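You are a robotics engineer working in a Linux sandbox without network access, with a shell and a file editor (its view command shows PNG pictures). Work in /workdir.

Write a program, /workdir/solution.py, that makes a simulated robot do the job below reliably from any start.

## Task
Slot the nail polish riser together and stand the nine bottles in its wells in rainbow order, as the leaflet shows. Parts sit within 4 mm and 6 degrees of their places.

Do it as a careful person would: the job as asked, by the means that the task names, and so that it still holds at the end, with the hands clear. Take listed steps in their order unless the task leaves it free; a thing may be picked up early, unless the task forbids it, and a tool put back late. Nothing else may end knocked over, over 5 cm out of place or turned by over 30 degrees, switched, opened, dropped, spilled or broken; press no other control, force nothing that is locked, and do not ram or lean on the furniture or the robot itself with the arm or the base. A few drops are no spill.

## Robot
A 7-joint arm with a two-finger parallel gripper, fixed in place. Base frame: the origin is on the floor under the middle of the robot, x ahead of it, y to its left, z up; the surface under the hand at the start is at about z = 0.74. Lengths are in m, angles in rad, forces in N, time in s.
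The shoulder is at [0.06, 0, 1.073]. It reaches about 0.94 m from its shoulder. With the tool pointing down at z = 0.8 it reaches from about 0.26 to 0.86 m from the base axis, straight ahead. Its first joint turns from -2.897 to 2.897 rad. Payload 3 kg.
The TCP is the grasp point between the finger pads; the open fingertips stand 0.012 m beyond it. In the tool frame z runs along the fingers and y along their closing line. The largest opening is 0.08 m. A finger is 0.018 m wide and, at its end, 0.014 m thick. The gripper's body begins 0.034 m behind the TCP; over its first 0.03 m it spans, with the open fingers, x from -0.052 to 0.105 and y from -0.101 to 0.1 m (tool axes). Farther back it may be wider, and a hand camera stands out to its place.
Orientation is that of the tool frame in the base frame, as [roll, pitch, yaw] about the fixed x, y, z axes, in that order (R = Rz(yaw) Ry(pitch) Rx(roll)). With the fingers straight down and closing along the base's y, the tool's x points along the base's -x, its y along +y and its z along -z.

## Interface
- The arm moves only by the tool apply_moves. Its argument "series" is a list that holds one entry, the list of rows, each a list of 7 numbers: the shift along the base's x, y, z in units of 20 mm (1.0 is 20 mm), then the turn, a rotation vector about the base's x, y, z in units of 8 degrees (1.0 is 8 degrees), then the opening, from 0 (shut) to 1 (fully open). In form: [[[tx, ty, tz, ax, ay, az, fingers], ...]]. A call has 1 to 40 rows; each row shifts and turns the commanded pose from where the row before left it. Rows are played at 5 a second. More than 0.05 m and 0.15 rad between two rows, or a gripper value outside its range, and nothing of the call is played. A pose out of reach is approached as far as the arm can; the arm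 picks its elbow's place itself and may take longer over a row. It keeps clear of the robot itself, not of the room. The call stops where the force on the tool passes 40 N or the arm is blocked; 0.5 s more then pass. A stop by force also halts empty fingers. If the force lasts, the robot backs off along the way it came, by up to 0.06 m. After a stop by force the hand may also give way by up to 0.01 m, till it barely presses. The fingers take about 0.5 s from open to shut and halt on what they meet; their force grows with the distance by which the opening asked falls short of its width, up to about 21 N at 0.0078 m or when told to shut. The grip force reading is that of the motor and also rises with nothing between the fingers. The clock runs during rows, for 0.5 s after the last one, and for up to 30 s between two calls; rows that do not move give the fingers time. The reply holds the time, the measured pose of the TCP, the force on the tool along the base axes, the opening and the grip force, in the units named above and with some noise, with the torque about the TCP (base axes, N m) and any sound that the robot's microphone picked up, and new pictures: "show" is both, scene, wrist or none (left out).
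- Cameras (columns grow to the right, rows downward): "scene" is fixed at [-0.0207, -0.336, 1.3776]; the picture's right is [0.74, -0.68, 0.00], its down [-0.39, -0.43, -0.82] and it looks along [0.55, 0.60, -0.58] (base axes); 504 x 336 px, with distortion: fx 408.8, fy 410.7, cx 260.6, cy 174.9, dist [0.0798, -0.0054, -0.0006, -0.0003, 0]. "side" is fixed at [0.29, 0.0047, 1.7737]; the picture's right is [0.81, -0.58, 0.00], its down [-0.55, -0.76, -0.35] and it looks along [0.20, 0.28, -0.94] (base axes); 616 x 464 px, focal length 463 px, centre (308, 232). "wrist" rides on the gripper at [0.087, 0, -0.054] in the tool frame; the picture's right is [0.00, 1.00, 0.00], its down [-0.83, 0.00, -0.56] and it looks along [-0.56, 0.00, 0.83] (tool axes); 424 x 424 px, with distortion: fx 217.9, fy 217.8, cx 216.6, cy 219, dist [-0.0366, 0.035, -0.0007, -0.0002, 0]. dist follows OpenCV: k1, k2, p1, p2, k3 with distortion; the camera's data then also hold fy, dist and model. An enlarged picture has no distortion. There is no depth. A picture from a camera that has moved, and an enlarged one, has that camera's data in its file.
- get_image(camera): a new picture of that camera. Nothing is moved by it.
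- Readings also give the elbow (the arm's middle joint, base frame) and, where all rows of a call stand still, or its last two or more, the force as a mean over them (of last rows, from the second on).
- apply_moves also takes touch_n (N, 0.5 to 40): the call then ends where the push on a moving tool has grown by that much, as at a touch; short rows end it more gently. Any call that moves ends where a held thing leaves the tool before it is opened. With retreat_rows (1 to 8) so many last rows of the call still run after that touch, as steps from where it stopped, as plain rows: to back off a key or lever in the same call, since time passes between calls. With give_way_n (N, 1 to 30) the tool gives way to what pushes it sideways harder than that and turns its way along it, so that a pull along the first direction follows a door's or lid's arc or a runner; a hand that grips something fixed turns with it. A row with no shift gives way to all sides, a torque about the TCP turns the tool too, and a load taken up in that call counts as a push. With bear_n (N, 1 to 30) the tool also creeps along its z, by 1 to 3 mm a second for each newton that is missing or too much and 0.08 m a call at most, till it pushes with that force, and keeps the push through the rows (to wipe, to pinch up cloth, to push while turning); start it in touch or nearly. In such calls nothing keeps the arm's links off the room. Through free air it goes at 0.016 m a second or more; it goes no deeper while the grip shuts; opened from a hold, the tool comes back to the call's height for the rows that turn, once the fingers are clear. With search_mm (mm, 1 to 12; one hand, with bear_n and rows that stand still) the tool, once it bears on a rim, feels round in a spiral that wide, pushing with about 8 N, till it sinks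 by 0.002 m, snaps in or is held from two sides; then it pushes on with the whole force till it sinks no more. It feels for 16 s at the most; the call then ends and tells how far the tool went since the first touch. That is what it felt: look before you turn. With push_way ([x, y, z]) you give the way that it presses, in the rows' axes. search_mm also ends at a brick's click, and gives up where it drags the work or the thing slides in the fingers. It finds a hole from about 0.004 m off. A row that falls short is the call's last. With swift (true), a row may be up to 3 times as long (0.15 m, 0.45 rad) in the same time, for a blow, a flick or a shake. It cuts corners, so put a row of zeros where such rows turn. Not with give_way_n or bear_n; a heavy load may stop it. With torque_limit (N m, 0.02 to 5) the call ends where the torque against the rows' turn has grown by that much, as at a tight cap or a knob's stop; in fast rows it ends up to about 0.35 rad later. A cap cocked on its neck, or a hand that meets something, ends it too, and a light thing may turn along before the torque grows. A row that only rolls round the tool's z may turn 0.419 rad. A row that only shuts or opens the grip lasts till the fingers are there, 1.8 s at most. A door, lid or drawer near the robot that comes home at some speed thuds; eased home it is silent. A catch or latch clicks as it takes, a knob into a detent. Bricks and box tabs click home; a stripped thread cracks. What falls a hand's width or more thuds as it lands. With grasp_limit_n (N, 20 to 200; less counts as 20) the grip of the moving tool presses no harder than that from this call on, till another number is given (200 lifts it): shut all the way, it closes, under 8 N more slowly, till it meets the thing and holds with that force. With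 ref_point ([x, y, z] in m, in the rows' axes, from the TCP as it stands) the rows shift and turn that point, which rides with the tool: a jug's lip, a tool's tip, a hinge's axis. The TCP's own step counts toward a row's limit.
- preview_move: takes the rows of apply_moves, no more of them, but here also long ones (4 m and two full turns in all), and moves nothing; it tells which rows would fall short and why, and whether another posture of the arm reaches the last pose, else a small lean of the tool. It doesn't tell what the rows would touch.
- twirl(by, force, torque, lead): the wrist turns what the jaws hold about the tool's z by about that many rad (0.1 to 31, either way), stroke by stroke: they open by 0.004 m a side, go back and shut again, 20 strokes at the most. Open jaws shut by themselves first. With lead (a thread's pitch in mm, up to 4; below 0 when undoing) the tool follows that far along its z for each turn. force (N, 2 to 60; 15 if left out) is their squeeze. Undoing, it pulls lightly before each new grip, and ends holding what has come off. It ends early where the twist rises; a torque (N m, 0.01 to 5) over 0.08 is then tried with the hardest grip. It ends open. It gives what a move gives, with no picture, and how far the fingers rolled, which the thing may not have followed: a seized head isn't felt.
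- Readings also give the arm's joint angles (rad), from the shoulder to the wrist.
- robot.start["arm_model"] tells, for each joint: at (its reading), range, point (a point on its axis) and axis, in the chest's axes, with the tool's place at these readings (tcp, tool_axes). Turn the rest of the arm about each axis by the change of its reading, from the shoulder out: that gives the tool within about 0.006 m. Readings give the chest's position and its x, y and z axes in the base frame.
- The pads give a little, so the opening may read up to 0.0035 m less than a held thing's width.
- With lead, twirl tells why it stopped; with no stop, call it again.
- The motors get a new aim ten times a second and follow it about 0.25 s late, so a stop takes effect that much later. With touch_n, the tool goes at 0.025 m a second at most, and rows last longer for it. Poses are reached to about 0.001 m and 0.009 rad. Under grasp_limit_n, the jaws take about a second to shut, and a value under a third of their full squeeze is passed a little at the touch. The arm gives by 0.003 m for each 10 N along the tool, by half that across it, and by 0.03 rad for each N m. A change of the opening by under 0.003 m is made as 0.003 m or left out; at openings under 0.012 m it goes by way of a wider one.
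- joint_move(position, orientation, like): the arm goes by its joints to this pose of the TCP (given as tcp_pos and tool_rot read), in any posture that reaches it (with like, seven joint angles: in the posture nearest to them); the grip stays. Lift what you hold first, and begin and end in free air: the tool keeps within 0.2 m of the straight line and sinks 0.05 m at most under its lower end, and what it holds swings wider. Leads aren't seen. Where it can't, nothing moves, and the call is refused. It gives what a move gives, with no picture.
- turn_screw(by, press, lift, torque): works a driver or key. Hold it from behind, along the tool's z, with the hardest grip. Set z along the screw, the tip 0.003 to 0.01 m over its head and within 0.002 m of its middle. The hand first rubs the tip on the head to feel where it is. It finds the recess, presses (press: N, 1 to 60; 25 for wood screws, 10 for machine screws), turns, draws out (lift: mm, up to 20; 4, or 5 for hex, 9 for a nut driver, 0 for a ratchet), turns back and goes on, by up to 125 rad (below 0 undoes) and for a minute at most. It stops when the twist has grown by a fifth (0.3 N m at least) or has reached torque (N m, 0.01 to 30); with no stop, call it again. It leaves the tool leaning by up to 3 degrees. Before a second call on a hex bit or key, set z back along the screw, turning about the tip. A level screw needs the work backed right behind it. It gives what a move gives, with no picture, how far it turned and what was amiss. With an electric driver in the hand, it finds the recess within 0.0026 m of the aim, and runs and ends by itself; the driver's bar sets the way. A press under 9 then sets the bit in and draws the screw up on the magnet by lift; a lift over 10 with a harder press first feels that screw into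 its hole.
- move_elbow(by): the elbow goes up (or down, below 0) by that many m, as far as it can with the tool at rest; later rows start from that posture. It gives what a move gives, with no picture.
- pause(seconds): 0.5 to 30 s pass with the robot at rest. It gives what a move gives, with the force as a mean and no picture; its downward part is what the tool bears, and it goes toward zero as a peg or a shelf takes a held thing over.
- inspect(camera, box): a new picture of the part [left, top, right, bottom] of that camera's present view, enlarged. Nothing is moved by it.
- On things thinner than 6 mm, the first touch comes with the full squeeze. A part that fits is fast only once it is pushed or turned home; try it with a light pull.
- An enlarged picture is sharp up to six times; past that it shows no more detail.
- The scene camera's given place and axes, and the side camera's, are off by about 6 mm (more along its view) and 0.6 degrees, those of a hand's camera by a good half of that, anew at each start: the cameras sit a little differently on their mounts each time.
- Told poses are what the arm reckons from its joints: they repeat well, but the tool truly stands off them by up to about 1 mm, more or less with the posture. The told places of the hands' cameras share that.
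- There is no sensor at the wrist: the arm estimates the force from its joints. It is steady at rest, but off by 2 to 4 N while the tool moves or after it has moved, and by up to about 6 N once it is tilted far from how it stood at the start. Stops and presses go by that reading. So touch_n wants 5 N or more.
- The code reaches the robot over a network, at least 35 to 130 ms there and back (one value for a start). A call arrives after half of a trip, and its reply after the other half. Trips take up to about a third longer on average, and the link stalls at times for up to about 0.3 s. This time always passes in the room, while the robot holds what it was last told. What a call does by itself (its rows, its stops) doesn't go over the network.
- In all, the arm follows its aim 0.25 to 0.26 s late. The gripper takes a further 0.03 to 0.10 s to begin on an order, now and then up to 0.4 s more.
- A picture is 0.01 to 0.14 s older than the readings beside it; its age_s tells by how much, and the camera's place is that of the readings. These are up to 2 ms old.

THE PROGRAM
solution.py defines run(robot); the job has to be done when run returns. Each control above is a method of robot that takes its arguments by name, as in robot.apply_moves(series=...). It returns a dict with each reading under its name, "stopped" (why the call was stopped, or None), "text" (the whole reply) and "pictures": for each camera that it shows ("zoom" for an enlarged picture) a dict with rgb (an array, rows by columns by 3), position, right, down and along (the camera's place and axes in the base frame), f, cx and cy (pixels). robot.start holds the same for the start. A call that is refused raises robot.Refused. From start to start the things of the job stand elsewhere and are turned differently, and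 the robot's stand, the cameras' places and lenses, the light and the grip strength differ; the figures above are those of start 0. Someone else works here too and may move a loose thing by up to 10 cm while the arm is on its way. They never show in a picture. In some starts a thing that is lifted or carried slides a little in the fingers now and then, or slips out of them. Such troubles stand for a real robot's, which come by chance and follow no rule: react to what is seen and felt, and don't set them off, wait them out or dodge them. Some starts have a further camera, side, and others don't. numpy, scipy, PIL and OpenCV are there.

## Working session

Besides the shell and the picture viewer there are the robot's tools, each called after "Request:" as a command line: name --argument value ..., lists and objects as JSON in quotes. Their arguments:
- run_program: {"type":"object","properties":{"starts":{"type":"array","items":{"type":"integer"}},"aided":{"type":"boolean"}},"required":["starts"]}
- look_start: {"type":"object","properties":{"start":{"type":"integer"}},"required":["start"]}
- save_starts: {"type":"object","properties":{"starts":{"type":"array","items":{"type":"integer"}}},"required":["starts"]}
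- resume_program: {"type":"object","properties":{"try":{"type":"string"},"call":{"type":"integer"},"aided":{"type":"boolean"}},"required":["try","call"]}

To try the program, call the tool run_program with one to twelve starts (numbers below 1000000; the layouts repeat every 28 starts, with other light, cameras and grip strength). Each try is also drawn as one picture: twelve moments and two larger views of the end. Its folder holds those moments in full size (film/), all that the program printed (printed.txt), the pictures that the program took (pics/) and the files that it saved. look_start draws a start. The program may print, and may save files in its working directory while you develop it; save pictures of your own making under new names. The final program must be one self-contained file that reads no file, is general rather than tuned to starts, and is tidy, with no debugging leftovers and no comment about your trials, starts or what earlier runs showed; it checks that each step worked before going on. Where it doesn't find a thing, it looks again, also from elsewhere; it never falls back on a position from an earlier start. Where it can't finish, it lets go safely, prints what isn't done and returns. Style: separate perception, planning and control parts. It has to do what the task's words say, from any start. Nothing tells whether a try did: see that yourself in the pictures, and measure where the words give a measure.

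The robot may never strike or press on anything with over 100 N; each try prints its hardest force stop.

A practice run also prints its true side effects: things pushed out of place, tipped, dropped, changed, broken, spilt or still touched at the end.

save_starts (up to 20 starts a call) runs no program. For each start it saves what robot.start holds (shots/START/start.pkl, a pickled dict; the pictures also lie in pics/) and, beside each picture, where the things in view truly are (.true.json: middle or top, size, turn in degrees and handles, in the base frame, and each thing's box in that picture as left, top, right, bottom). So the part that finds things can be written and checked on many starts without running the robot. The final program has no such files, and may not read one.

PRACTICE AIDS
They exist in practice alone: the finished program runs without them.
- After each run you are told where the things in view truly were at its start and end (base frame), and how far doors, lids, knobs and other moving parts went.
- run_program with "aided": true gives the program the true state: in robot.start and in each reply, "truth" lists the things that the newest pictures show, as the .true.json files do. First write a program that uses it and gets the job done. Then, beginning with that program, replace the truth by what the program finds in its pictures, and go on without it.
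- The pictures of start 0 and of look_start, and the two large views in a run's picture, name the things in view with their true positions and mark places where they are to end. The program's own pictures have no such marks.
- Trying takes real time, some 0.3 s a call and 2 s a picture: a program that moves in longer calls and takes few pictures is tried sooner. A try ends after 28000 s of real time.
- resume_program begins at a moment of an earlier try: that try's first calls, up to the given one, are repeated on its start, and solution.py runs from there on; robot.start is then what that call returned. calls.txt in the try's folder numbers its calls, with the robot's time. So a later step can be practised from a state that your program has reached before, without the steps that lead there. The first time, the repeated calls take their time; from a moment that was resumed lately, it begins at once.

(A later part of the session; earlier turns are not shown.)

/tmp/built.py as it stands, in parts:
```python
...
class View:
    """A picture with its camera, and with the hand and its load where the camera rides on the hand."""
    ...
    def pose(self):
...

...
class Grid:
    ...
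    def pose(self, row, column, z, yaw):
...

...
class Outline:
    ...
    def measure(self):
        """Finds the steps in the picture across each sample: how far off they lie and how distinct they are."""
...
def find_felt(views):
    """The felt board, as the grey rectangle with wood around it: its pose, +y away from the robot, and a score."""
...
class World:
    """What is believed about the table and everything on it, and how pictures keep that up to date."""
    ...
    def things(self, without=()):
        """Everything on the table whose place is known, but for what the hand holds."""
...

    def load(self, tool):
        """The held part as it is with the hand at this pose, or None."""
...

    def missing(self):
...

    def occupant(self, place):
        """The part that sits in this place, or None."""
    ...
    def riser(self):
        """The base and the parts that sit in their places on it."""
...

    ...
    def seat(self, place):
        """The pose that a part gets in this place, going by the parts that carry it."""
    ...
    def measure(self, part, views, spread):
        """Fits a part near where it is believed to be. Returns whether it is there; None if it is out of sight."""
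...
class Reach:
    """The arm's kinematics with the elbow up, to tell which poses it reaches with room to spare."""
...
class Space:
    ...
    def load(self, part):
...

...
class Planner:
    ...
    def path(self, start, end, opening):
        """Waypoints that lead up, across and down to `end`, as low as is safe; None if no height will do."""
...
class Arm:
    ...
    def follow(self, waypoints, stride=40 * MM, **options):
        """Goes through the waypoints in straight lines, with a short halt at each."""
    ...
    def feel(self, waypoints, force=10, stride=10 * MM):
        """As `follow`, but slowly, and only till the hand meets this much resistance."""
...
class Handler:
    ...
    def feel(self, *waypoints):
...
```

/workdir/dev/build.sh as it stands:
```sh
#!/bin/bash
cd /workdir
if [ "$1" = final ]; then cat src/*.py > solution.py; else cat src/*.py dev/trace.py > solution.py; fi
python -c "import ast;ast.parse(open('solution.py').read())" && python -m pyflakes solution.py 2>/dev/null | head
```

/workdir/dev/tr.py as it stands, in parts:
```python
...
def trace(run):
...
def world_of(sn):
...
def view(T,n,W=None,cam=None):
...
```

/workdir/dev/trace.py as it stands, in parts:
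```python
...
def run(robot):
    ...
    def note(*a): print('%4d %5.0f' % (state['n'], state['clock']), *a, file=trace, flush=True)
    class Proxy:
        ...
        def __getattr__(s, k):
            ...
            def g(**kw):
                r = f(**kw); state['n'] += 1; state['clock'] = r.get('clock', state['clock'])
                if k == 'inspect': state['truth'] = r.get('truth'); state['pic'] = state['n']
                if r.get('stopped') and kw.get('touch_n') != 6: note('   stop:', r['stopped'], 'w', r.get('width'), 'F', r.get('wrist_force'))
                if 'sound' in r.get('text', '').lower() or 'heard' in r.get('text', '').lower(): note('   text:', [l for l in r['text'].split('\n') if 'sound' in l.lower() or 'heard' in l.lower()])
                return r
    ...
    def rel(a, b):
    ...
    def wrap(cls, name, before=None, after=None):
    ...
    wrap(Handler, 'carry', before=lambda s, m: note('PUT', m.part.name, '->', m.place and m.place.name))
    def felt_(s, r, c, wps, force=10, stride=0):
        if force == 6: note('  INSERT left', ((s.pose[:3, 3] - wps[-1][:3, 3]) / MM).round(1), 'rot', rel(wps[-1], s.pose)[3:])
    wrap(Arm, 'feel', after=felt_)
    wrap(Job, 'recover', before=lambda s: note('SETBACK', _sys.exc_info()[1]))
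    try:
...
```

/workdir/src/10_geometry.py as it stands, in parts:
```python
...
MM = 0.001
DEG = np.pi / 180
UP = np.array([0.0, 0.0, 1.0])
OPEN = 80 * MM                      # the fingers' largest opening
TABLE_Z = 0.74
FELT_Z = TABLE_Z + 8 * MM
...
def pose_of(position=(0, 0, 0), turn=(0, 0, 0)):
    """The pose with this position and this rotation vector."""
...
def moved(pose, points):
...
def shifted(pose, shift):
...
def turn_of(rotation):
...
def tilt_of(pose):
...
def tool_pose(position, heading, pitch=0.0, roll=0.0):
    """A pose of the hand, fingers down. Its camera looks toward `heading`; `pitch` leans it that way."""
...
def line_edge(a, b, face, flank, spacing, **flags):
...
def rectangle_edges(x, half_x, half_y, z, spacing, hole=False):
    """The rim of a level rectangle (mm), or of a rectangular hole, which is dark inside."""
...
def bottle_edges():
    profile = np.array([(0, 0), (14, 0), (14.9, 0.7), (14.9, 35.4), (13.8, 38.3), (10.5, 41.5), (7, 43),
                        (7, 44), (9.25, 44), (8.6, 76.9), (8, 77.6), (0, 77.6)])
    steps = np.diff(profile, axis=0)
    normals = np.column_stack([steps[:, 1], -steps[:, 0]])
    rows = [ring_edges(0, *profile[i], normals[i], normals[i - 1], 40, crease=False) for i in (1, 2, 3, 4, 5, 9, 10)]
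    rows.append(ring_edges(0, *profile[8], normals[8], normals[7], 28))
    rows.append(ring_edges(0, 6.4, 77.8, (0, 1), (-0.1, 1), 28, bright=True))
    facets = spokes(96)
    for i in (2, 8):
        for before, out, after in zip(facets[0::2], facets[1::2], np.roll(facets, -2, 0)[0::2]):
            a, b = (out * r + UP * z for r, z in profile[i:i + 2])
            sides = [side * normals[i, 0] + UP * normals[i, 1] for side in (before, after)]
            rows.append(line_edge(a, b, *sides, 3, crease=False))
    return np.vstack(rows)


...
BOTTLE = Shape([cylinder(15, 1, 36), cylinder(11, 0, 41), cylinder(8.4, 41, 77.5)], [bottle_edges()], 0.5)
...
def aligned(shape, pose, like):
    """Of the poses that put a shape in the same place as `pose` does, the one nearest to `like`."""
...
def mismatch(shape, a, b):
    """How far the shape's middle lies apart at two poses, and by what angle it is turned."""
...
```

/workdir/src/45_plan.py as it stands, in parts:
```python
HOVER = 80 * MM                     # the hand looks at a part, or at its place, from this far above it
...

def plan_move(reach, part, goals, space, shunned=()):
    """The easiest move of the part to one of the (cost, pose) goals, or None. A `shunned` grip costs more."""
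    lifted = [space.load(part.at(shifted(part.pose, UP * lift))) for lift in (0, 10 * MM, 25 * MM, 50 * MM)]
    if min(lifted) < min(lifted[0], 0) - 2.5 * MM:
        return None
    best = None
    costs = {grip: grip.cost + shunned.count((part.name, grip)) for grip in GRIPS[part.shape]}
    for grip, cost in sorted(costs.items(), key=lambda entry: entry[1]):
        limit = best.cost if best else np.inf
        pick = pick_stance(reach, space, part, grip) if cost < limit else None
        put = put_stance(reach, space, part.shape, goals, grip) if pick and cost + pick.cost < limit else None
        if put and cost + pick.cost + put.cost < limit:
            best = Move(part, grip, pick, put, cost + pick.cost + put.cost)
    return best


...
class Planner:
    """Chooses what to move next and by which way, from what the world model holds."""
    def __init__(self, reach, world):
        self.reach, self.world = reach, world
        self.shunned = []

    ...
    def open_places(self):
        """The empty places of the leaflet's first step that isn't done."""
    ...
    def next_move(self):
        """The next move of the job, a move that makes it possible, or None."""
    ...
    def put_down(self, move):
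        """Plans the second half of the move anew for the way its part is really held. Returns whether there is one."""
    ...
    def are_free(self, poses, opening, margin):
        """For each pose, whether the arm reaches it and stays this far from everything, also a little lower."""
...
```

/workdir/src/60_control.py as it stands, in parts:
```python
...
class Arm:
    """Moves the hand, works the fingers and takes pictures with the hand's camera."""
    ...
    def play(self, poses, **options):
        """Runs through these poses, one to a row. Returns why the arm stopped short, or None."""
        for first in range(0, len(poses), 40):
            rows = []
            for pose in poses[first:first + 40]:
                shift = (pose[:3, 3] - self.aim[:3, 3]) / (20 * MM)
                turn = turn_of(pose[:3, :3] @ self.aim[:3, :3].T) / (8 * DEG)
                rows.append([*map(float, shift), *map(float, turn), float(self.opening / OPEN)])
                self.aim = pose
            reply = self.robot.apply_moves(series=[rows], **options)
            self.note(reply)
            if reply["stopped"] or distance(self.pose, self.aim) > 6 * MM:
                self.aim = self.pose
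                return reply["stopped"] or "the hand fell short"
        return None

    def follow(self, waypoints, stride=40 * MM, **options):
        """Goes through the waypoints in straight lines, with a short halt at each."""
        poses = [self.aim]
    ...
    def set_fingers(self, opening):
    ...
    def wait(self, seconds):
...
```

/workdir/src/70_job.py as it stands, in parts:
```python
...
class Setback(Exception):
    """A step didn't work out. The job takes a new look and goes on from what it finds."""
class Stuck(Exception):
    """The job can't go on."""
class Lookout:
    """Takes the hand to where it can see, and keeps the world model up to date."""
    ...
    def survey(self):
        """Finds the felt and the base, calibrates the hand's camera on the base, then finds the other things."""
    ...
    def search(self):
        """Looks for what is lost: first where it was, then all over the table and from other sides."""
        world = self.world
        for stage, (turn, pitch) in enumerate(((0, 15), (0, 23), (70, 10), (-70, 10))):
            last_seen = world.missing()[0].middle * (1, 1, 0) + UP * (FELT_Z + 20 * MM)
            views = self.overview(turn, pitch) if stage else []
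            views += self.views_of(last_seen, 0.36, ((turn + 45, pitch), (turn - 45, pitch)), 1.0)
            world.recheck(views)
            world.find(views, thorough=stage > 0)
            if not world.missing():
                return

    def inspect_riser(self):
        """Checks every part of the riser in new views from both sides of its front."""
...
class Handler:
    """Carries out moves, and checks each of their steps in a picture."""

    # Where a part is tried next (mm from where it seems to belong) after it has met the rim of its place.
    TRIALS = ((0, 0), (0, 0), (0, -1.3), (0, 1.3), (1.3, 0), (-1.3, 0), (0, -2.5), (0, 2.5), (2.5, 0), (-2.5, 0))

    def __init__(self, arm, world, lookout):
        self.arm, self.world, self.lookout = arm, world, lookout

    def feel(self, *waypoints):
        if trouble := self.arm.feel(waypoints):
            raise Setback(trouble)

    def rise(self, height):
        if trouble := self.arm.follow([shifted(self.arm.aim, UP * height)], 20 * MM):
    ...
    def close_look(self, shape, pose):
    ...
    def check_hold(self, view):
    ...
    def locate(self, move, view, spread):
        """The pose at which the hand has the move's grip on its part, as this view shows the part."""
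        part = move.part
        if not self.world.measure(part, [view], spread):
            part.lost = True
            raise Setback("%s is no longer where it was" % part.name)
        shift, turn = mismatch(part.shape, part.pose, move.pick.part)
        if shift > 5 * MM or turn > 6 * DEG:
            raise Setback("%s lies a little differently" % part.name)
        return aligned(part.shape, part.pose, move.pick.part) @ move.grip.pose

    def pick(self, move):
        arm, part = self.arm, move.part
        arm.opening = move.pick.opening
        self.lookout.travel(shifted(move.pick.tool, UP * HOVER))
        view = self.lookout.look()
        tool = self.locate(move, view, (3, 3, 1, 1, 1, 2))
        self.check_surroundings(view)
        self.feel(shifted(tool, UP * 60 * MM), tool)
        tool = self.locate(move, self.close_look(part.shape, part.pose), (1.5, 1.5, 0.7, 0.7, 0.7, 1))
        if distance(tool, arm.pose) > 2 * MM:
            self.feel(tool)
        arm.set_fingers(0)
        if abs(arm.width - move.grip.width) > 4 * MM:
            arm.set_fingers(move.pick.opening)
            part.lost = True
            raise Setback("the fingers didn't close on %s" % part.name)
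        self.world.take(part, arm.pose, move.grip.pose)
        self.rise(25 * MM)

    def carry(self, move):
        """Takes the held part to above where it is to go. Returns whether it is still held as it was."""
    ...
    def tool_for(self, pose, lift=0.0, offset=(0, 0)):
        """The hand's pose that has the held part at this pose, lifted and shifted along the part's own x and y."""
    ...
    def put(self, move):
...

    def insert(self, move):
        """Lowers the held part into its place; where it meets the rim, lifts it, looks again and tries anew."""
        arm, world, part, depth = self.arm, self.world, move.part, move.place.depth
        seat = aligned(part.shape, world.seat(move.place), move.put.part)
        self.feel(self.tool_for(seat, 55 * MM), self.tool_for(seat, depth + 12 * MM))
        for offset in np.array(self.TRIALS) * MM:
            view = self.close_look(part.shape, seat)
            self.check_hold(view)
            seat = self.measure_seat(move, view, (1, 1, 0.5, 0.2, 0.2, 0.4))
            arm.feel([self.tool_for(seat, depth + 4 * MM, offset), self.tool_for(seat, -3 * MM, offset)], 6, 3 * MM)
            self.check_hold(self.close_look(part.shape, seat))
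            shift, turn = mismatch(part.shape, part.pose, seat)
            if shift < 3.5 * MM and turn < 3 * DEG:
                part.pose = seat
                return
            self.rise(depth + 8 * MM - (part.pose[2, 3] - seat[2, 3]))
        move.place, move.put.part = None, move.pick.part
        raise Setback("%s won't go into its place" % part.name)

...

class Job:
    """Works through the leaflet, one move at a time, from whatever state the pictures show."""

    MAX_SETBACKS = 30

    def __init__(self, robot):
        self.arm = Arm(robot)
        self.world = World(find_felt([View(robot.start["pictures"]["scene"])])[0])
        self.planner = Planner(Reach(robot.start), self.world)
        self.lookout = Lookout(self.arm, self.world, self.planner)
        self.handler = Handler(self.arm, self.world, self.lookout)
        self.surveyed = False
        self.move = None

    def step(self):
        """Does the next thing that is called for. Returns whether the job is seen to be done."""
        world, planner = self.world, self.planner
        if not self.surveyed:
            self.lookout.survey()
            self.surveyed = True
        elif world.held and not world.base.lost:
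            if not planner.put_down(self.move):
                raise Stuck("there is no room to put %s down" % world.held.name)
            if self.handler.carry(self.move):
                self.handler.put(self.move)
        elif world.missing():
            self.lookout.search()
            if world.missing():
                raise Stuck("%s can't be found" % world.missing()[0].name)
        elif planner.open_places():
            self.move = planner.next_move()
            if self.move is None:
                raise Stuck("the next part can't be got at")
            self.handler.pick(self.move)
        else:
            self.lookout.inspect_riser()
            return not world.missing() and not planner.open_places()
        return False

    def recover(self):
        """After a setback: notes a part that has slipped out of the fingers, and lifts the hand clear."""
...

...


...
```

```bash
cd /workdir && grep -n -B8 -A14 "left the tool" runs/015_start1/trace.txt | cut -c1-170 | head -60; grep -n -B6 -A12 "left the tool" runs/015_start6/trace.txt | cut -c1-170 | head -30
```

```text
39-  60   148   measure panel 2 True m 0.96 n 26 [-0. -0. -0. -0.  0. -0.] err [-0.9  0.2 -2.2] tilt 0.1/0
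40-  61   151   INSERT left [-0.3 -0.   3. ] rot [-0.2 -0.   0.1]
41-  62   151   hold True m 0.93 n 142 [-0.1 -0.1  0.   0.   0.  -0.1] err [-1.3 -0.2 -1.1] tilt 0.1/0
42-  65   155   riser True m 0.82 n 492 [-0.  -0.2 -0.1  0.   0.  -0.1] err [-0.8 -0.6 -1.6] tilt 0.2/0
43-  65   155   measure shelf 3 True m 0.92 n 196 [-0.3  0.  -0.   0.  -0.  -0. ] err [-1.  -0.4 -1.5] tilt 0.2/0
44-  65   155 PICK shelf 1 -> middle shelf cost 0.5 at [0.637 0.469 0.756] tilt 1 pick [90.  0.  0.] put [178.   0.   0.] open 62 real 581s
45-  67   160   measure shelf 1 True m 0.99 n 201 [-0.6  1.  -1.7 -0.   0.3 -0.1] err [-0.2 -0.8 -1.4] tilt 0.4/0
46-  69   165   measure shelf 1 True m 0.98 n 148 [-0.2 -0.2  0.1  0.1  0.1 -0. ] err [-0.3 -0.6 -1.2] tilt 0.4/0
47:  71   168    stop: stopped in row 3: the held thing left the tool; the commanded pose is now the measured one w 0.0 F [0.6, 0.4, -1.2]
48:  71   168 SETBACK stopped in row 3: the held thing left the tool; the commanded pose is now the measured one
49-  77   181   riser True m 0.72 n 953 [-0.2  0.1  0.5 -0.1  0.2  0.2] err [-1.  -0.5 -1.1] tilt 0.2/0
50-  77   181 find -> missing []
51-  77   181 PICK shelf 1 -> middle shelf cost 0.6 at [0.636 0.469 0.755] tilt 1 pick [90.  0.  1.] put [-2. -0. -0.] open 54 real 651s
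52-  79   190   measure shelf 1 True m 0.99 n 201 [-0.2  0.3 -0.2  0.1  0.2 -0. ] err [-0.5 -0.4 -1.6] tilt 0.5/0
53-  81   195   measure shelf 1 True m 0.97 n 143 [ 0.1  0.3  0.2  0.2  0.1 -0. ] err [-0.2 -0.5 -1.4] tilt 0.4/0
54-  83   198 PUT shelf 1 -> middle shelf
55-  85   202   hold True m 0.93 n 137 [-0.1 -0.3  0.1  0.2 -0.1  0.1] err [-0.2 -0.3 -1.1] tilt 0.3/0
56-  85   202   riser True m 0.84 n 90 [ 0.1 -0.2 -0.2  0.2 -0.3 -0. ] err [-0.9 -0.7 -1.3] tilt 0.2/0
57-  85   202   measure panel 2 True m 0.83 n 36 [ 0.1  0.   0.   0.  -0.1 -0. ] err [-0.9 -0.2 -2. ] tilt 0.4/0
58-  87   206   hold True m 0.95 n 137 [ 0.1  0.   0.   0.  -0.   0. ] err [-0.1 -0.1 -0.8] tilt 0.3/0
59-  87   206   riser True m 0.88 n 113 [ 0.3 -0.2  0.   0.   0.1  0.1] err [-0.6 -1.  -1.3] tilt 0.2/0
60-  88   209   INSERT left [1.7 0.6 2.1] rot [ 0.  -0.   0.1]
61-  89   209   hold True m 0.95 n 137 [-0.  -0.  -0.   0.   0.1 -0. ] err [-0.5 -0.7 -1.1] tilt 0.1/0
62-  92   213   riser True m 0.77 n 614 [-0.1  1.   0.3 -0.3  0.2 -0. ] err [-0.6  0.  -0.9] tilt 0.2/0
270- 320   523   INSERT left [-0.5  0.1  5.5] rot [-0.   0.4  0.1]
271- 323   526   measure red True m 0.91 n 135 [ 0.2 -0.3 -0.6  0.  -0.2  0. ] err [-1.1 -0.8  2.1] tilt 0.1/0
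272- 323   526 PICK red -> red cost 1.5 at [0.38  0.015 0.781] tilt 0 pick [ 2. 22.  0.] put [-75.  22.   0.] open 34 real 2030s
273- 325   528   measure red True m 0.91 n 135 [-0.  -0.1 -0.2  0.1 -0.1  0. ] err [-1.2 -0.9  1.9] tilt 0.2/0
274- 327   533   measure red True m 0.89 n 135 [-0.1 -0.1 -0.1 -0.1 -0.3  0. ] err [-1.5 -1.   1.8] tilt 0.4/0
275- 329   536 PUT red -> red
276: 330   538    stop: stopped in row 4: the held thing left the tool; the commanded pose is now the measured one w 0.0 F [2.4, -0.1, -2.7]
277: 330   538 SETBACK stopped in row 4: the held thing left the tool; the commanded pose is now the measured one
278- 335   547   riser False m 0.44 n 311 [ 0.  0.  0. -0.  0.  0.] err [-1.4 -1.7 -2.8] tilt 0.0/0
279- 335   547 find -> missing []
280- 335   547 END real 2149s cpu 156s mem 238
```

```bash
cd /workdir && for s in 0 2 7 9; do echo start $s; awk '/PUT panel/{p=1} /PICK/{p=0} p' runs/015_start$s/trace.txt | grep -v "measure" | cut -c12-110 | awk '/PUT/{if(buf~/left.*left/)printf "%s",buf; buf=""} {buf=buf $0 "\n"} END{if(buf~/left \[.*left \[/)printf "%s",buf}' | grep -v "hold True" | head -16; done
```

```text
start 0
PUT panel 1 -> left panel
  riser True m 0.96 n 67 [ 0.5 -0.1 -0.5 -0.1  0.2  0.1] err [-0.2 -0.5 -1.2] tilt 0.3/0
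  riser True m 0.94 n 47 [ 0.  -0.2 -0.  -0.  -0.   0.1] err [-0.2 -0.7 -1.2] tilt 0.3/0
  INSERT left [ 0.9  1.7 12.8] rot [0.2 0.2 0.2]
  riser True m 0.94 n 46 [ 0.   0.1  0.   0.   0.  -0.1] err [-0.1 -0.6 -1.2] tilt 0.3/0
  INSERT left [-0.3 -0.6  3. ] rot [-0.2 -0.2 -0.1]
  riser True m 0.75 n 288 [-0.2 -0.  -0.1  0.1 -0.   0.1] err [-0.3 -0.6 -1.3] tilt 0.2/0
PUT panel 2 -> right panel
  riser True m 0.89 n 64 [-0.1  0.   0.5  0.2  0.  -0.1] err [-0.4 -0.6 -0.9] tilt 0.3/0
  riser True m 0.99 n 46 [ 0.1  0.1  0.   0.  -0.   0. ] err [-0.3 -0.5 -0.8] tilt 0.3/0
  INSERT left [ 0.8 -0.8 12.1] rot [-0.2 -0.1  0. ]
  riser True m 0.99 n 46 [-0.1 -0.4 -0.1 -0.  -0.  -0. ] err [-0.4 -0.9 -0.9] tilt 0.3/0
  INSERT left [-0.   0.2  2.9] rot [0.1 0.  0.1]
  riser True m 0.72 n 287 [ 0.3  0.2  0.2  0.   0.1 -0. ] err [-0.1 -0.8 -0.7] tilt 0.3/0
start 2
PUT panel 2 -> left panel
  riser True m 0.96 n 66 [ 0.8 -0.4 -0.3 -0.1 -0.   0. ] err [-0.3  0.8 -0.5] tilt 0.1/0
  riser True m 0.90 n 48 [-0.3 -0.2 -0.  -0.  -0.  -0. ] err [-0.6  0.5 -0.5] tilt 0.1/0
  INSERT left [-0.7  0.1  3.1] rot [ 0.1 -0.2 -0.1]
  riser True m 0.72 n 286 [ 0.2  0.6 -0.3 -0.  -0.1 -0.1] err [-0.5  1.2 -0.8] tilt 0.2/0
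PUT panel 1 -> right panel
  riser True m 0.89 n 61 [-0.1 -0.2  0.1  0.1 -0.1 -0. ] err [-0.5  1.  -0.7] tilt 0.2/0
  riser True m 0.99 n 47 [-0.1  0.5  0.1  0.   0.   0.1] err [-0.7  1.4 -0.6] tilt 0.2/0
  INSERT left [ 0.1 -0.7 11.5] rot [ 0.  -0.1  0. ]
  riser True m 0.99 n 47 [-0.  -0.5 -0.1 -0.   0.   0. ] err [-0.6  0.8 -0.7] tilt 0.2/0
  INSERT left [ 0.7 -0.7 12.8] rot [0.2 0.2 0. ]
  riser True m 0.96 n 51 [ 0.2 -0.1  0.1 -0.  -0.  -0.1] err [-0.4  0.8 -0.7] tilt 0.2/0
  INSERT left [-0.2  0.5  2.8] rot [-0.1 -0.1 -0.1]
  riser True m 0.70 n 282 [ 0.4 -0.   0.   0.2  0.1 -0.1] err [ 0.1  0.9 -0.7] tilt 0.1/0
start 7
PUT panel 2 -> left panel
  riser True m 0.96 n 88 [-0.  -0.4 -0.6 -0.2 -0.  -0.1] err [-0.3  0.3 -0.7] tilt 0.0/0
  riser True m 0.84 n 49 [-0.1 -0.2 -0.  -0.   0.  -0. ] err [-0.4  0.1 -0.8] tilt 0.0/0
  INSERT left [ 0.1 -0.4  3.7] rot [-0.  -0.4 -0. ]
  riser True m 0.77 n 310 [ 0.4 -0.1 -0.3  0.2 -0.   0.1] err [-0.   0.1 -1.1] tilt 0.2/0
PUT panel 1 -> right panel
  riser True m 0.89 n 79 [ 0.   0.4 -0.2  0.   0.1 -0.1] err [-0.1  0.4 -1.3] tilt 0.3/0
  riser True m 0.97 n 55 [-0.2 -0.4 -0.  -0.  -0.  -0. ] err [-0.2  0.  -1.3] tilt 0.2/0
  INSERT left [ 1.8  1.9 13.6] rot [ 0.1  0.  -0.1]
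  riser True m 0.98 n 56 [-0.1  0.2  0.1  0.  -0.   0. ] err [-0.4  0.2 -1.2] tilt 0.2/0
  INSERT left [-0.4 -0.3  3.6] rot [-0.1  0.1 -0.2]
  riser True m 0.77 n 305 [-0.2 -0.2 -0.2  0.1 -0.2 -0.1] err [-0.5 -0.1 -1.4] tilt 0.4/0
start 9
PUT panel 1 -> left panel
  riser True m 1.00 n 92 [ 0.6 -0.4  0.2  0.   0.1  0.1] err [-0.  -0.4 -0.8] tilt 0.2/0
  riser True m 1.00 n 49 [-0. -0. -0. -0.  0. -0.] err [-0.1 -0.4 -0.9] tilt 0.2/0
  INSERT left [-0.6  0.2 10.7] rot [0.1 0.4 0.3]
  riser True m 1.00 n 49 [-0.1  0.2  0.1  0.  -0.   0. ] err [-0.  -0.2 -0.8] tilt 0.2/0
  INSERT left [-1.1 -0.6  3.6] rot [ 0.  -0.4 -0.3]
  riser True m 0.79 n 322 [-0.1 -0.3 -0.1  0.1 -0.1  0.1] err [-0.4 -0.3 -0.9] tilt 0.2/0
PUT panel 2 -> right panel
  riser True m 0.91 n 85 [ 0.2 -0.   0.3  0.2  0.1 -0.1] err [-0.2 -0.5 -0.6] tilt 0.3/0
  riser True m 0.99 n 48 [ 0.  -0.3 -0.1 -0.   0.  -0. ] err [-0.4 -0.7 -0.7] tilt 0.3/0
  INSERT left [ 0.5  0.9 12.5] rot [-0.1  0.   0.1]
  riser True m 1.00 n 47 [ 0.   0.4  0.1  0.  -0.  -0. ] err [-0.2 -0.5 -0.6] tilt 0.3/0
  INSERT left [0.2 0.  4.2] rot [-0.2 -0.4  0.1]
  riser True m 0.76 n 313 [-0.1 -0.2  0.4 -0.4 -0.   0.1] err [-0.3 -0.5 -0.2] tilt 0.3/0
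```

```bash
cd /workdir && dev/build.sh final && cat >> solution.py <<'EOF'

def run(robot):
    np.set_printoptions(precision=1,suppress=True,linewidth=200)
    arm=Arm(robot); rng=np.random.default_rng(1)
    def e(): return np.r_[(arm.pose[:3,3]-arm.aim[:3,3])/MM, turn_of(arm.pose[:3,:3]@arm.aim[:3,:3].T)/DEG]
    for i in range(7):
        P=tool_pose((rng.uniform(.48,.66),rng.uniform(0,.3),0.97),rng.uniform(0,1.5))
        arm.follow([P]); a=e()
        arm.feel([shifted(P,-UP*.03)]); b=e()
        Q=shifted(P,(*rng.uniform(-.001,.001,2),-.038))
        arm.feel([Q],6,3*MM); c=e()
        arm.feel([shifted(Q,-UP*.006)],6,3*MM); d=e()
        print(a,b,c,d)
EOF
```

```text
(no output)
```

Request:
run_program --starts '[0]' --aided true

```text
start 0: the program ran to its end; ended at 44 s after 28 calls; force stops 0; side effects: none; picture: runs/017_start0/film.png
truly, at the start (base frame, m): riser base middle [0.606, 0.251, 0.756], turned 173.0 degrees; stepped side panel middle [0.567, -0.121, 0.803], turned -90.0 degrees; stepped side panel middle [0.567, -0.169, 0.803], turned -90.0 degrees; riser shelf middle [0.444, 0.522, 0.754], turned -46.0 degrees; riser shelf middle [0.588, 0.52, 0.756], turned -90.0 degrees; riser shelf middle [0.693, 0.495, 0.756], turned -83.0 degrees; polish bottle middle [0.582, 0.012, 0.787], turned -7.0 degrees; polish bottle middle [0.618, -0.065, 0.787], turned 116.0 degrees; polish bottle middle [0.518, 0.016, 0.787], turned -48.0 degrees; polish bottle middle [0.643, 0.064, 0.787], turned 34.0 degrees; polish bottle middle [0.363, 0.127, 0.779], turned 13.0 degrees; polish bottle middle [0.405, -0.026, 0.779], turned 70.0 degrees; polish bottle middle [0.521, -0.073, 0.787], turned 105.0 degrees; polish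 bottle middle [0.392, 0.037, 0.779], turned 112.0 degrees; polish bottle middle [0.629, 0.006, 0.787], turned -90.0 degrees; beige felt board middle [0.66, 0.24, 0.744], turned -90.0 degrees
truly, at the end (base frame, m): riser base middle [0.606, 0.251, 0.756], turned 173.0 degrees; stepped side panel middle [0.567, -0.121, 0.803], turned -90.0 degrees; stepped side panel middle [0.567, -0.169, 0.803], turned -90.0 degrees; riser shelf middle [0.444, 0.522, 0.754], turned -46.0 degrees; riser shelf middle [0.588, 0.52, 0.756], turned -90.0 degrees; riser shelf middle [0.693, 0.495, 0.756], turned -83.0 degrees; polish bottle middle [0.582, 0.012, 0.787], turned -7.0 degrees; polish bottle middle [0.618, -0.065, 0.787], turned 116.0 degrees; polish bottle middle [0.518, 0.016, 0.787], turned -48.0 degrees; polish bottle middle [0.643, 0.064, 0.787], turned 34.0 degrees; polish bottle middle [0.363, 0.127, 0.779], turned 13.0 degrees; polish bottle middle [0.405, -0.026, 0.779], turned 70.0 degrees; polish bottle middle [0.521, -0.073, 0.787], turned 105.0 degrees; polish bottle middle [0.392, 0.037, 0.779], turned 112.0 degrees; polish bottle middle [0.629, 0.006, 0.787], turned -90.0 degrees; panel holder middle [0.577, -0.145, 0.756], turned -90.0 degrees
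[-0.9  0.5 -0.1  0.   0.  -0.2] [-0.8  0.2  0.   0.  -0.1 -0.2] [-0.4  0.5  0.2  0.  -0.1 -0.2] [-0.5  0.3  0.3  0.  -0.1 -0.2]
[-0.6  0.2  0.5  0.2 -0.1  0.2] [-0.4  0.4 -0.2  0.2 -0.1  0. ] [-0.8  0.2  0.5  0.2 -0.1  0. ] [-0.9  0.5  0.1  0.2 -0.1  0. ]
[-0.1  0.8  0.5  0.   0.   0.1] [-0.3  0.5  0.   0.   0.   0.1] [-0.5  1.3  0.4  0.   0.   0.1] [0.1 0.8 0.2 0.  0.  0.1]
[ 0.3  0.8  0.   0.1  0.1 -0.1] [ 0.6  0.7  0.4  0.1  0.1 -0.1] [ 0.4  0.6 -0.1  0.1  0.1 -0.1] [ 0.1  0.6 -0.2  0.1  0.1 -0.1]
[-0.4  0.9 -0.2  0.1  0.1 -0.2] [-0.6  0.4 -0.3  0.1  0.1 -0.2] [-0.4  0.6  0.2  0.   0.  -0.2] [-0.1  0.4 -0.2  0.1  0.1 -0.2]
[-0.7  1.   0.2 -0.  -0.1 -0.1] [-0.2  0.8  0.1  0.1 -0.1 -0. ] [-0.5  0.7  0.   0.1 -0.1 -0. ] [-0.3  1.1  0.1  0.1 -0.1 -0. ]
[-0.4  0.2  0.1 -0.2  0.   0. ] [ 0.1  0.6 -0.5 -0.2  0.   0. ] [ 0.4  1.   0.2 -0.2  0.   0. ] [ 0.5  1.1  0.3 -0.2  0.   0. ]
```

```bash
cd /workdir && python - <<'EOF'
def sub(p,a,b,n=1):
    s=open(p).read(); assert s.count(a)>=1,(p,a); open(p,'w').write(s.replace(a,b) if n==0 else s.replace(a,b,n))
# control: bias filter, refusals
sub('src/60_control.py','''                return reply["stopped"] or "the hand fell short"
        return None
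''','''                return reply["stopped"] or "the hand fell short"
        # The commanded pose is only known through the measured one, so the belief in it is eased toward that.
        self.aim = shifted(self.aim, 0.35 * (self.pose - self.aim)[:3, 3])
        return None
''')
# insertion
sub('src/70_job.py','''            arm.feel([self.tool_for(seat, depth + 4 * MM, offset), self.tool_for(seat, -3 * MM, offset)], 6, 3 * MM)
            self.check_hold(self.close_look(part.shape, seat))
            shift, turn = mismatch(part.shape, part.pose, seat)
            if shift < 3.5 * MM and turn < 3 * DEG:
                part.pose = seat
                return
            self.rise(depth + 8 * MM - (part.pose[2, 3] - seat[2, 3]))
''','''            arm.follow([self.tool_for(seat, depth + 5 * MM, offset)])
            height = self.press(seat, offset, 7)
            if self.SEATED < height < depth - 1.5 * MM:
                height = self.press(seat, offset, 14)
            shift, turn = mismatch(part.shape, part.pose, seat)
            if height < self.SEATED and shift < 4 * MM and turn < 3.5 * DEG:
                part.pose = seat
                return
            self.rise(depth + 9 * MM - height)
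''')
sub('src/70_job.py','''    def insert(self, move):''','''    def press(self, seat, offset, force):
        """Pushes the held part toward its seat with up to this force. Returns how far above the seat it stays."""
        part = self.world.held
        trouble = self.arm.feel([self.tool_for(seat, -(force / 3 + 1) * MM, offset)], force, 3 * MM)
        if self.arm.width < 2 * MM:
            raise Setback(trouble)
        self.check_hold(self.close_look(part.shape, seat))
        return part.pose[2, 3] - seat[2, 3]

    def insert(self, move):''')
sub('src/70_job.py','''    def __init__(self, arm, world, lookout):
''','''    SEATED = 2.2 * MM

    def __init__(self, arm, world, lookout):
''')
sub('src/70_job.py','''(-2.5, 0))

    SEATED''','''(-2.5, 0))
    SEATED''')
sub('src/70_job.py','''        part = move.part
        if not self.world.measure(part, [view], spread):
''','''        part = move.part
        if part.shape is BOTTLE and tilt_of(part.pose) < 3.5 * DEG:
            part.pose, spread = pose_of(part.middle - BOTTLE.middle), (*spread[:3], 0, 0, 0)
        if not self.world.measure(part, [view], spread):
''')
sub('src/10_geometry.py','''(14, 0), (14.9, 0.7), (14.9, 35.4), (13.8, 38.3), (10.5, 41.5), (7, 43),
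                        (7, 44), (9.25, 44), (8.6, 76.9), (8, 77.6), (0, 77.6)]''','''(14, 0), (14.9, 0.5), (14.9, 35.4), (13.8, 38.3), (10.5, 41.5), (7, 43),
                        (7, 43.6), (9.2, 43.6), (8.6, 76.9), (8, 77.6), (0, 77.6)]''')
# job
s=open('src/70_job.py').read()
s=s[:s.index('class Job:')]+'''class Job:
    """Works through the leaflet, one move at a time, from whatever state the pictures show."""

    PATIENCE = 14       # how many moves and setbacks may follow one another without the riser growing

    def __init__(self, robot):
        self.robot = robot
        self.arm = Arm(robot)
        self.world = World(find_felt([View(robot.start["pictures"]["scene"])])[0])
        self.planner = Planner(Reach(robot.start), self.world)
        self.lookout = Lookout(self.arm, self.world, self.planner)
        self.handler = Handler(self.arm, self.world, self.lookout)
        self.surveyed = False
        self.sought = []    # what was still missing after the last search
        self.move = None

    def search(self):
        self.lookout.search()
        self.sought = self.world.missing()

    def step(self):
        """Does the next thing that is called for. Returns whether the job is seen to be done."""
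        world, planner = self.world, self.planner
        if not self.surveyed:
            self.lookout.survey()
            self.surveyed = True
        elif world.held:
            if world.base.lost:
                self.move.place = None
            if not planner.put_down(self.move):
                raise Stuck("there is no room to put %s down" % world.held.name)
            if self.handler.carry(self.move):
                self.handler.put(self.move)
        elif world.base.lost or not set(world.missing()) <= set(self.sought):
            self.search()
        elif planner.open_places():
            self.move = planner.next_move()
            if self.move is None:
                self.search()
                raise Setback("the next part can't be seen or can't be got at")
            self.handler.pick(self.move)
        else:
            self.lookout.inspect_riser()
            return not world.missing() and not planner.open_places()
        return False

    def recover(self):
        """After a setback: notes a part that has slipped out of the fingers, and lifts the hand clear."""
        arm, world = self.arm, self.world
        if world.held and arm.width < self.move.grip.width - 5 * MM:
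            world.held.pose, world.held.lost = arm.pose @ world.hold, True
            world.held = None
            arm.wait(2.0)
        if not all(self.planner.are_free([arm.aim], OPEN, 8 * MM)):
            arm.feel([shifted(arm.aim, UP * HOVER)], 20)

    def work(self):
        most, patience = 0, self.PATIENCE
        while patience > 0:
            try:
                if self.step():
                    return
            except (Setback, self.robot.Refused) as setback:
                print("Setback:", setback)
                self.recover()
            patience -= 0.5
            if len(self.world.riser()) > most:
                most, patience = len(self.world.riser()), self.PATIENCE
        raise Stuck("it isn't getting any further")

    def let_go(self):
        """Lowers what the hand still holds till it rests, opens the fingers and lifts the hand clear."""
        arm = self.arm
        if self.world.held:
            arm.feel([shifted(arm.aim, UP * (TABLE_Z - arm.aim[2, 3]))], 7)
            arm.set_fingers(arm.width + 10 * MM)
        arm.feel([shifted(arm.aim, UP * max(0, TABLE_Z + 0.25 - arm.aim[2, 3]))], 20)


def run(robot):
    job = Job(robot)
    try:
        job.work()
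        print("The riser is built and the nine bottles stand in rainbow order.")
    except Stuck as reason:
        job.let_go()
        undone = [place.name for place in PLACES if job.world.base.lost or not job.world.occupant(place)]
        print("Stopped: %s. Not in place: %s." % (reason, ", ".join(undone)))
'''
s=s.replace('''            last_seen = world.missing()[0].middle * (1, 1, 0) + UP * (FELT_Z + 20 * MM)
''','''            last_seen = (world.missing() + [world.base])[0].middle * (1, 1, 0) + UP * (FELT_Z + 20 * MM)
''').replace('''            if not world.missing():
                return
''','''            if not world.missing():
                return
''')
s=s.replace('''            arm.set_fingers(move.pick.opening)
            part.lost = True
''','''            arm.set_fingers(move.pick.opening)
            part.lost = True
''')
s=s.replace('''            self.handler.pick(self.move)
''','''            planner.tried.append((self.move.part.name, self.move.grip))
            self.handler.pick(self.move)
''')
open('src/70_job.py','w').write(s)
sub('src/45_plan.py','self.shunned','self.tried',0)
sub('src/45_plan.py','        self.tried = []','        self.tried = []     # the (part name, grip) pairs used so far; the same again costs more')
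sub('src/45_plan.py','''shunned=()):
    """The easiest move of the part to one of the (cost, pose) goals, or None. A `shunned` grip costs more."""''','''tried=()):
    """The easiest move of the part to one of the (cost, pose) goals, or None."""''')
sub('src/45_plan.py','grip.cost + shunned.count((part.name, grip))','grip.cost + 0.3 * tried.count((part.name, grip)) ** 2')
sub('dev/trace.py',"kw.get('touch_n') != 6","(kw.get('touch_n') not in (6, 7, 14) or r.get('width') < 0.002)")
sub('dev/trace.py',"""    def felt_(s, r, c, wps, force=10, stride=0):
        if force == 6: note('  INSERT left', ((s.pose[:3, 3] - wps[-1][:3, 3]) / MM).round(1), 'rot', rel(wps[-1], s.pose)[3:])
    wrap(Arm, 'feel', after=felt_)
""","""    wrap(Handler, 'press', after=lambda s, r, c, seat, off, f: note('  PRESS', f, 'height %.1f' % (r / MM), rel(seat, aligned(s.world.held.shape, s.world.held.pose, seat))))
""")
EOF
grep -n "def search" -A12 src/70_job.py | head -16; dev/build.sh
```

```text
76:    def search(self):
77-        """Looks for what is lost: first where it was, then all over the table and from other sides."""
78-        world = self.world
79-        for stage, (turn, pitch) in enumerate(((0, 15), (0, 23), (70, 10), (-70, 10))):
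80-            last_seen = (world.missing() + [world.base])[0].middle * (1, 1, 0) + UP * (FELT_Z + 20 * MM)
81-            views = self.overview(turn, pitch) if stage else []
82-            views += self.views_of(last_seen, 0.36, ((turn + 45, pitch), (turn - 45, pitch)), 1.0)
83-            world.recheck(views)
84-            world.find(views, thorough=stage > 0)
85-            if not world.missing():
86-                return
87-
88-    def inspect_riser(self):
--
261:    def search(self):
262-        self.lookout.search()
```

```bash
cd /workdir/dev && cat > /tmp/t23.py <<'EOF'
import sys; sys.path.insert(0,'/workdir/dev')
from tr import *
import re
E0=SHELF.edges.copy()
flip=pose_of((0,0,16*MM),(np.pi,0,0))
U=np.vstack([rectangle_edges(0,120,23,16,6)]+[rectangle_edges(x,4.75,8.75,16,3,hole=True) for x in (-105,105)])
U[:,POINT]=moved(flip,U[:,POINT])
for d in (TANGENT,FACE,FLANK): U[:,d]=U[:,d]@flip[:3,:3].T
C=np.vstack([line_edge((i*120,j*23,0),(i*120,j*23,16),(i,0,0),(0,j,0),4) for i in (-1,1) for j in (-1,1)])
E1=np.vstack([E0,U,C])
for s in (0,1,2,5,7,9):
    T=trace('015_start%d'%s); txt=open(T['dir']+'/trace.txt').read()
    m=re.search(r'^ *(\d+) +\d+ PICK (shelf \d)',txt,re.M); n=int(m.group(1)); ls=[l for l in T['log'] if l['n']>n][:6]
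    out=[]
    for l in [T['log'][1],ls[0],ls[1],ls[3],ls[5]]:
        v,W=view(T,l['n'],world_of(ls[0]['world']) if l is T['log'][1] else None); b=W.by[m.group(2)]; held=W.held is b
        if held: b=W.load(v.tool)
        rs=[]
        for E in (E0,E1):
            SHELF.edges=E; rs.append(fit(b,[v],W.things(),(2,2,2,1,1,1),held=held))
        out.append('%.2f/%.2f %s'%(rs[0].match,rs[1].match,rel(rs[0].pose,rs[1].pose)[:4].round(1)))
    print(s,' | '.join(out))
EOF
python /tmp/t23.py
```

```text
0 0.97/0.77 [ 0.3  0.   0.2 -0. ] | 0.96/0.96 [-0.  0. -0. -0.] | 0.96/0.96 [-0.  0. -0. -0.] | 0.95/0.95 [ 0.  0.  0. -0.] | 0.88/0.88 [ 0.  0.  0. -0.]
1 0.94/0.94 [-0.1 -0.  -0.  -0.1] | 0.99/0.99 [-0.  0.  0.  0.] | 0.93/0.93 [ 0.  0.  0. -0.] | 0.93/0.93 [0. 0. 0. 0.] | 0.94/0.94 [0. 0. 0. 0.]
2 0.92/0.77 [ 0.2 -0.3  0.4 -0.3] | 0.93/0.93 [ 0.  0.  0. -0.] | 0.90/0.90 [0. 0. 0. 0.] | 0.93/0.93 [0. 0. 0. 0.] | 0.94/0.94 [ 0.  0.  0. -0.]
5 0.90/0.76 [-0.5 -0.4  0.7 -0.1] | 0.96/0.96 [ 0.  0. -0.  0.] | 0.97/0.97 [ 0. -0.  0. -0.] | 0.93/0.93 [ 0.  0.  0. -0.] | 0.93/0.93 [-0.  0.  0.  0.]
7 0.94/0.91 [-0.1  0.2 -0.2  0.4] | 0.96/0.96 [ 0.  0.  0. -0.] | 0.97/0.97 [ 0. -0.  0.  0.] | 0.95/0.95 [ 0.  0.  0. -0.] | 0.93/0.93 [0. 0. 0. 0.]
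9 0.92/0.90 [-0.   0.   0.   0.1] | 0.98/0.98 [ 0.  0.  0. -0.] | 0.95/0.95 [ 0.  0. -0. -0.] | 0.97/0.97 [ 0.  0.  0. -0.] | 0.95/0.95 [0. 0. 0. 0.]
```

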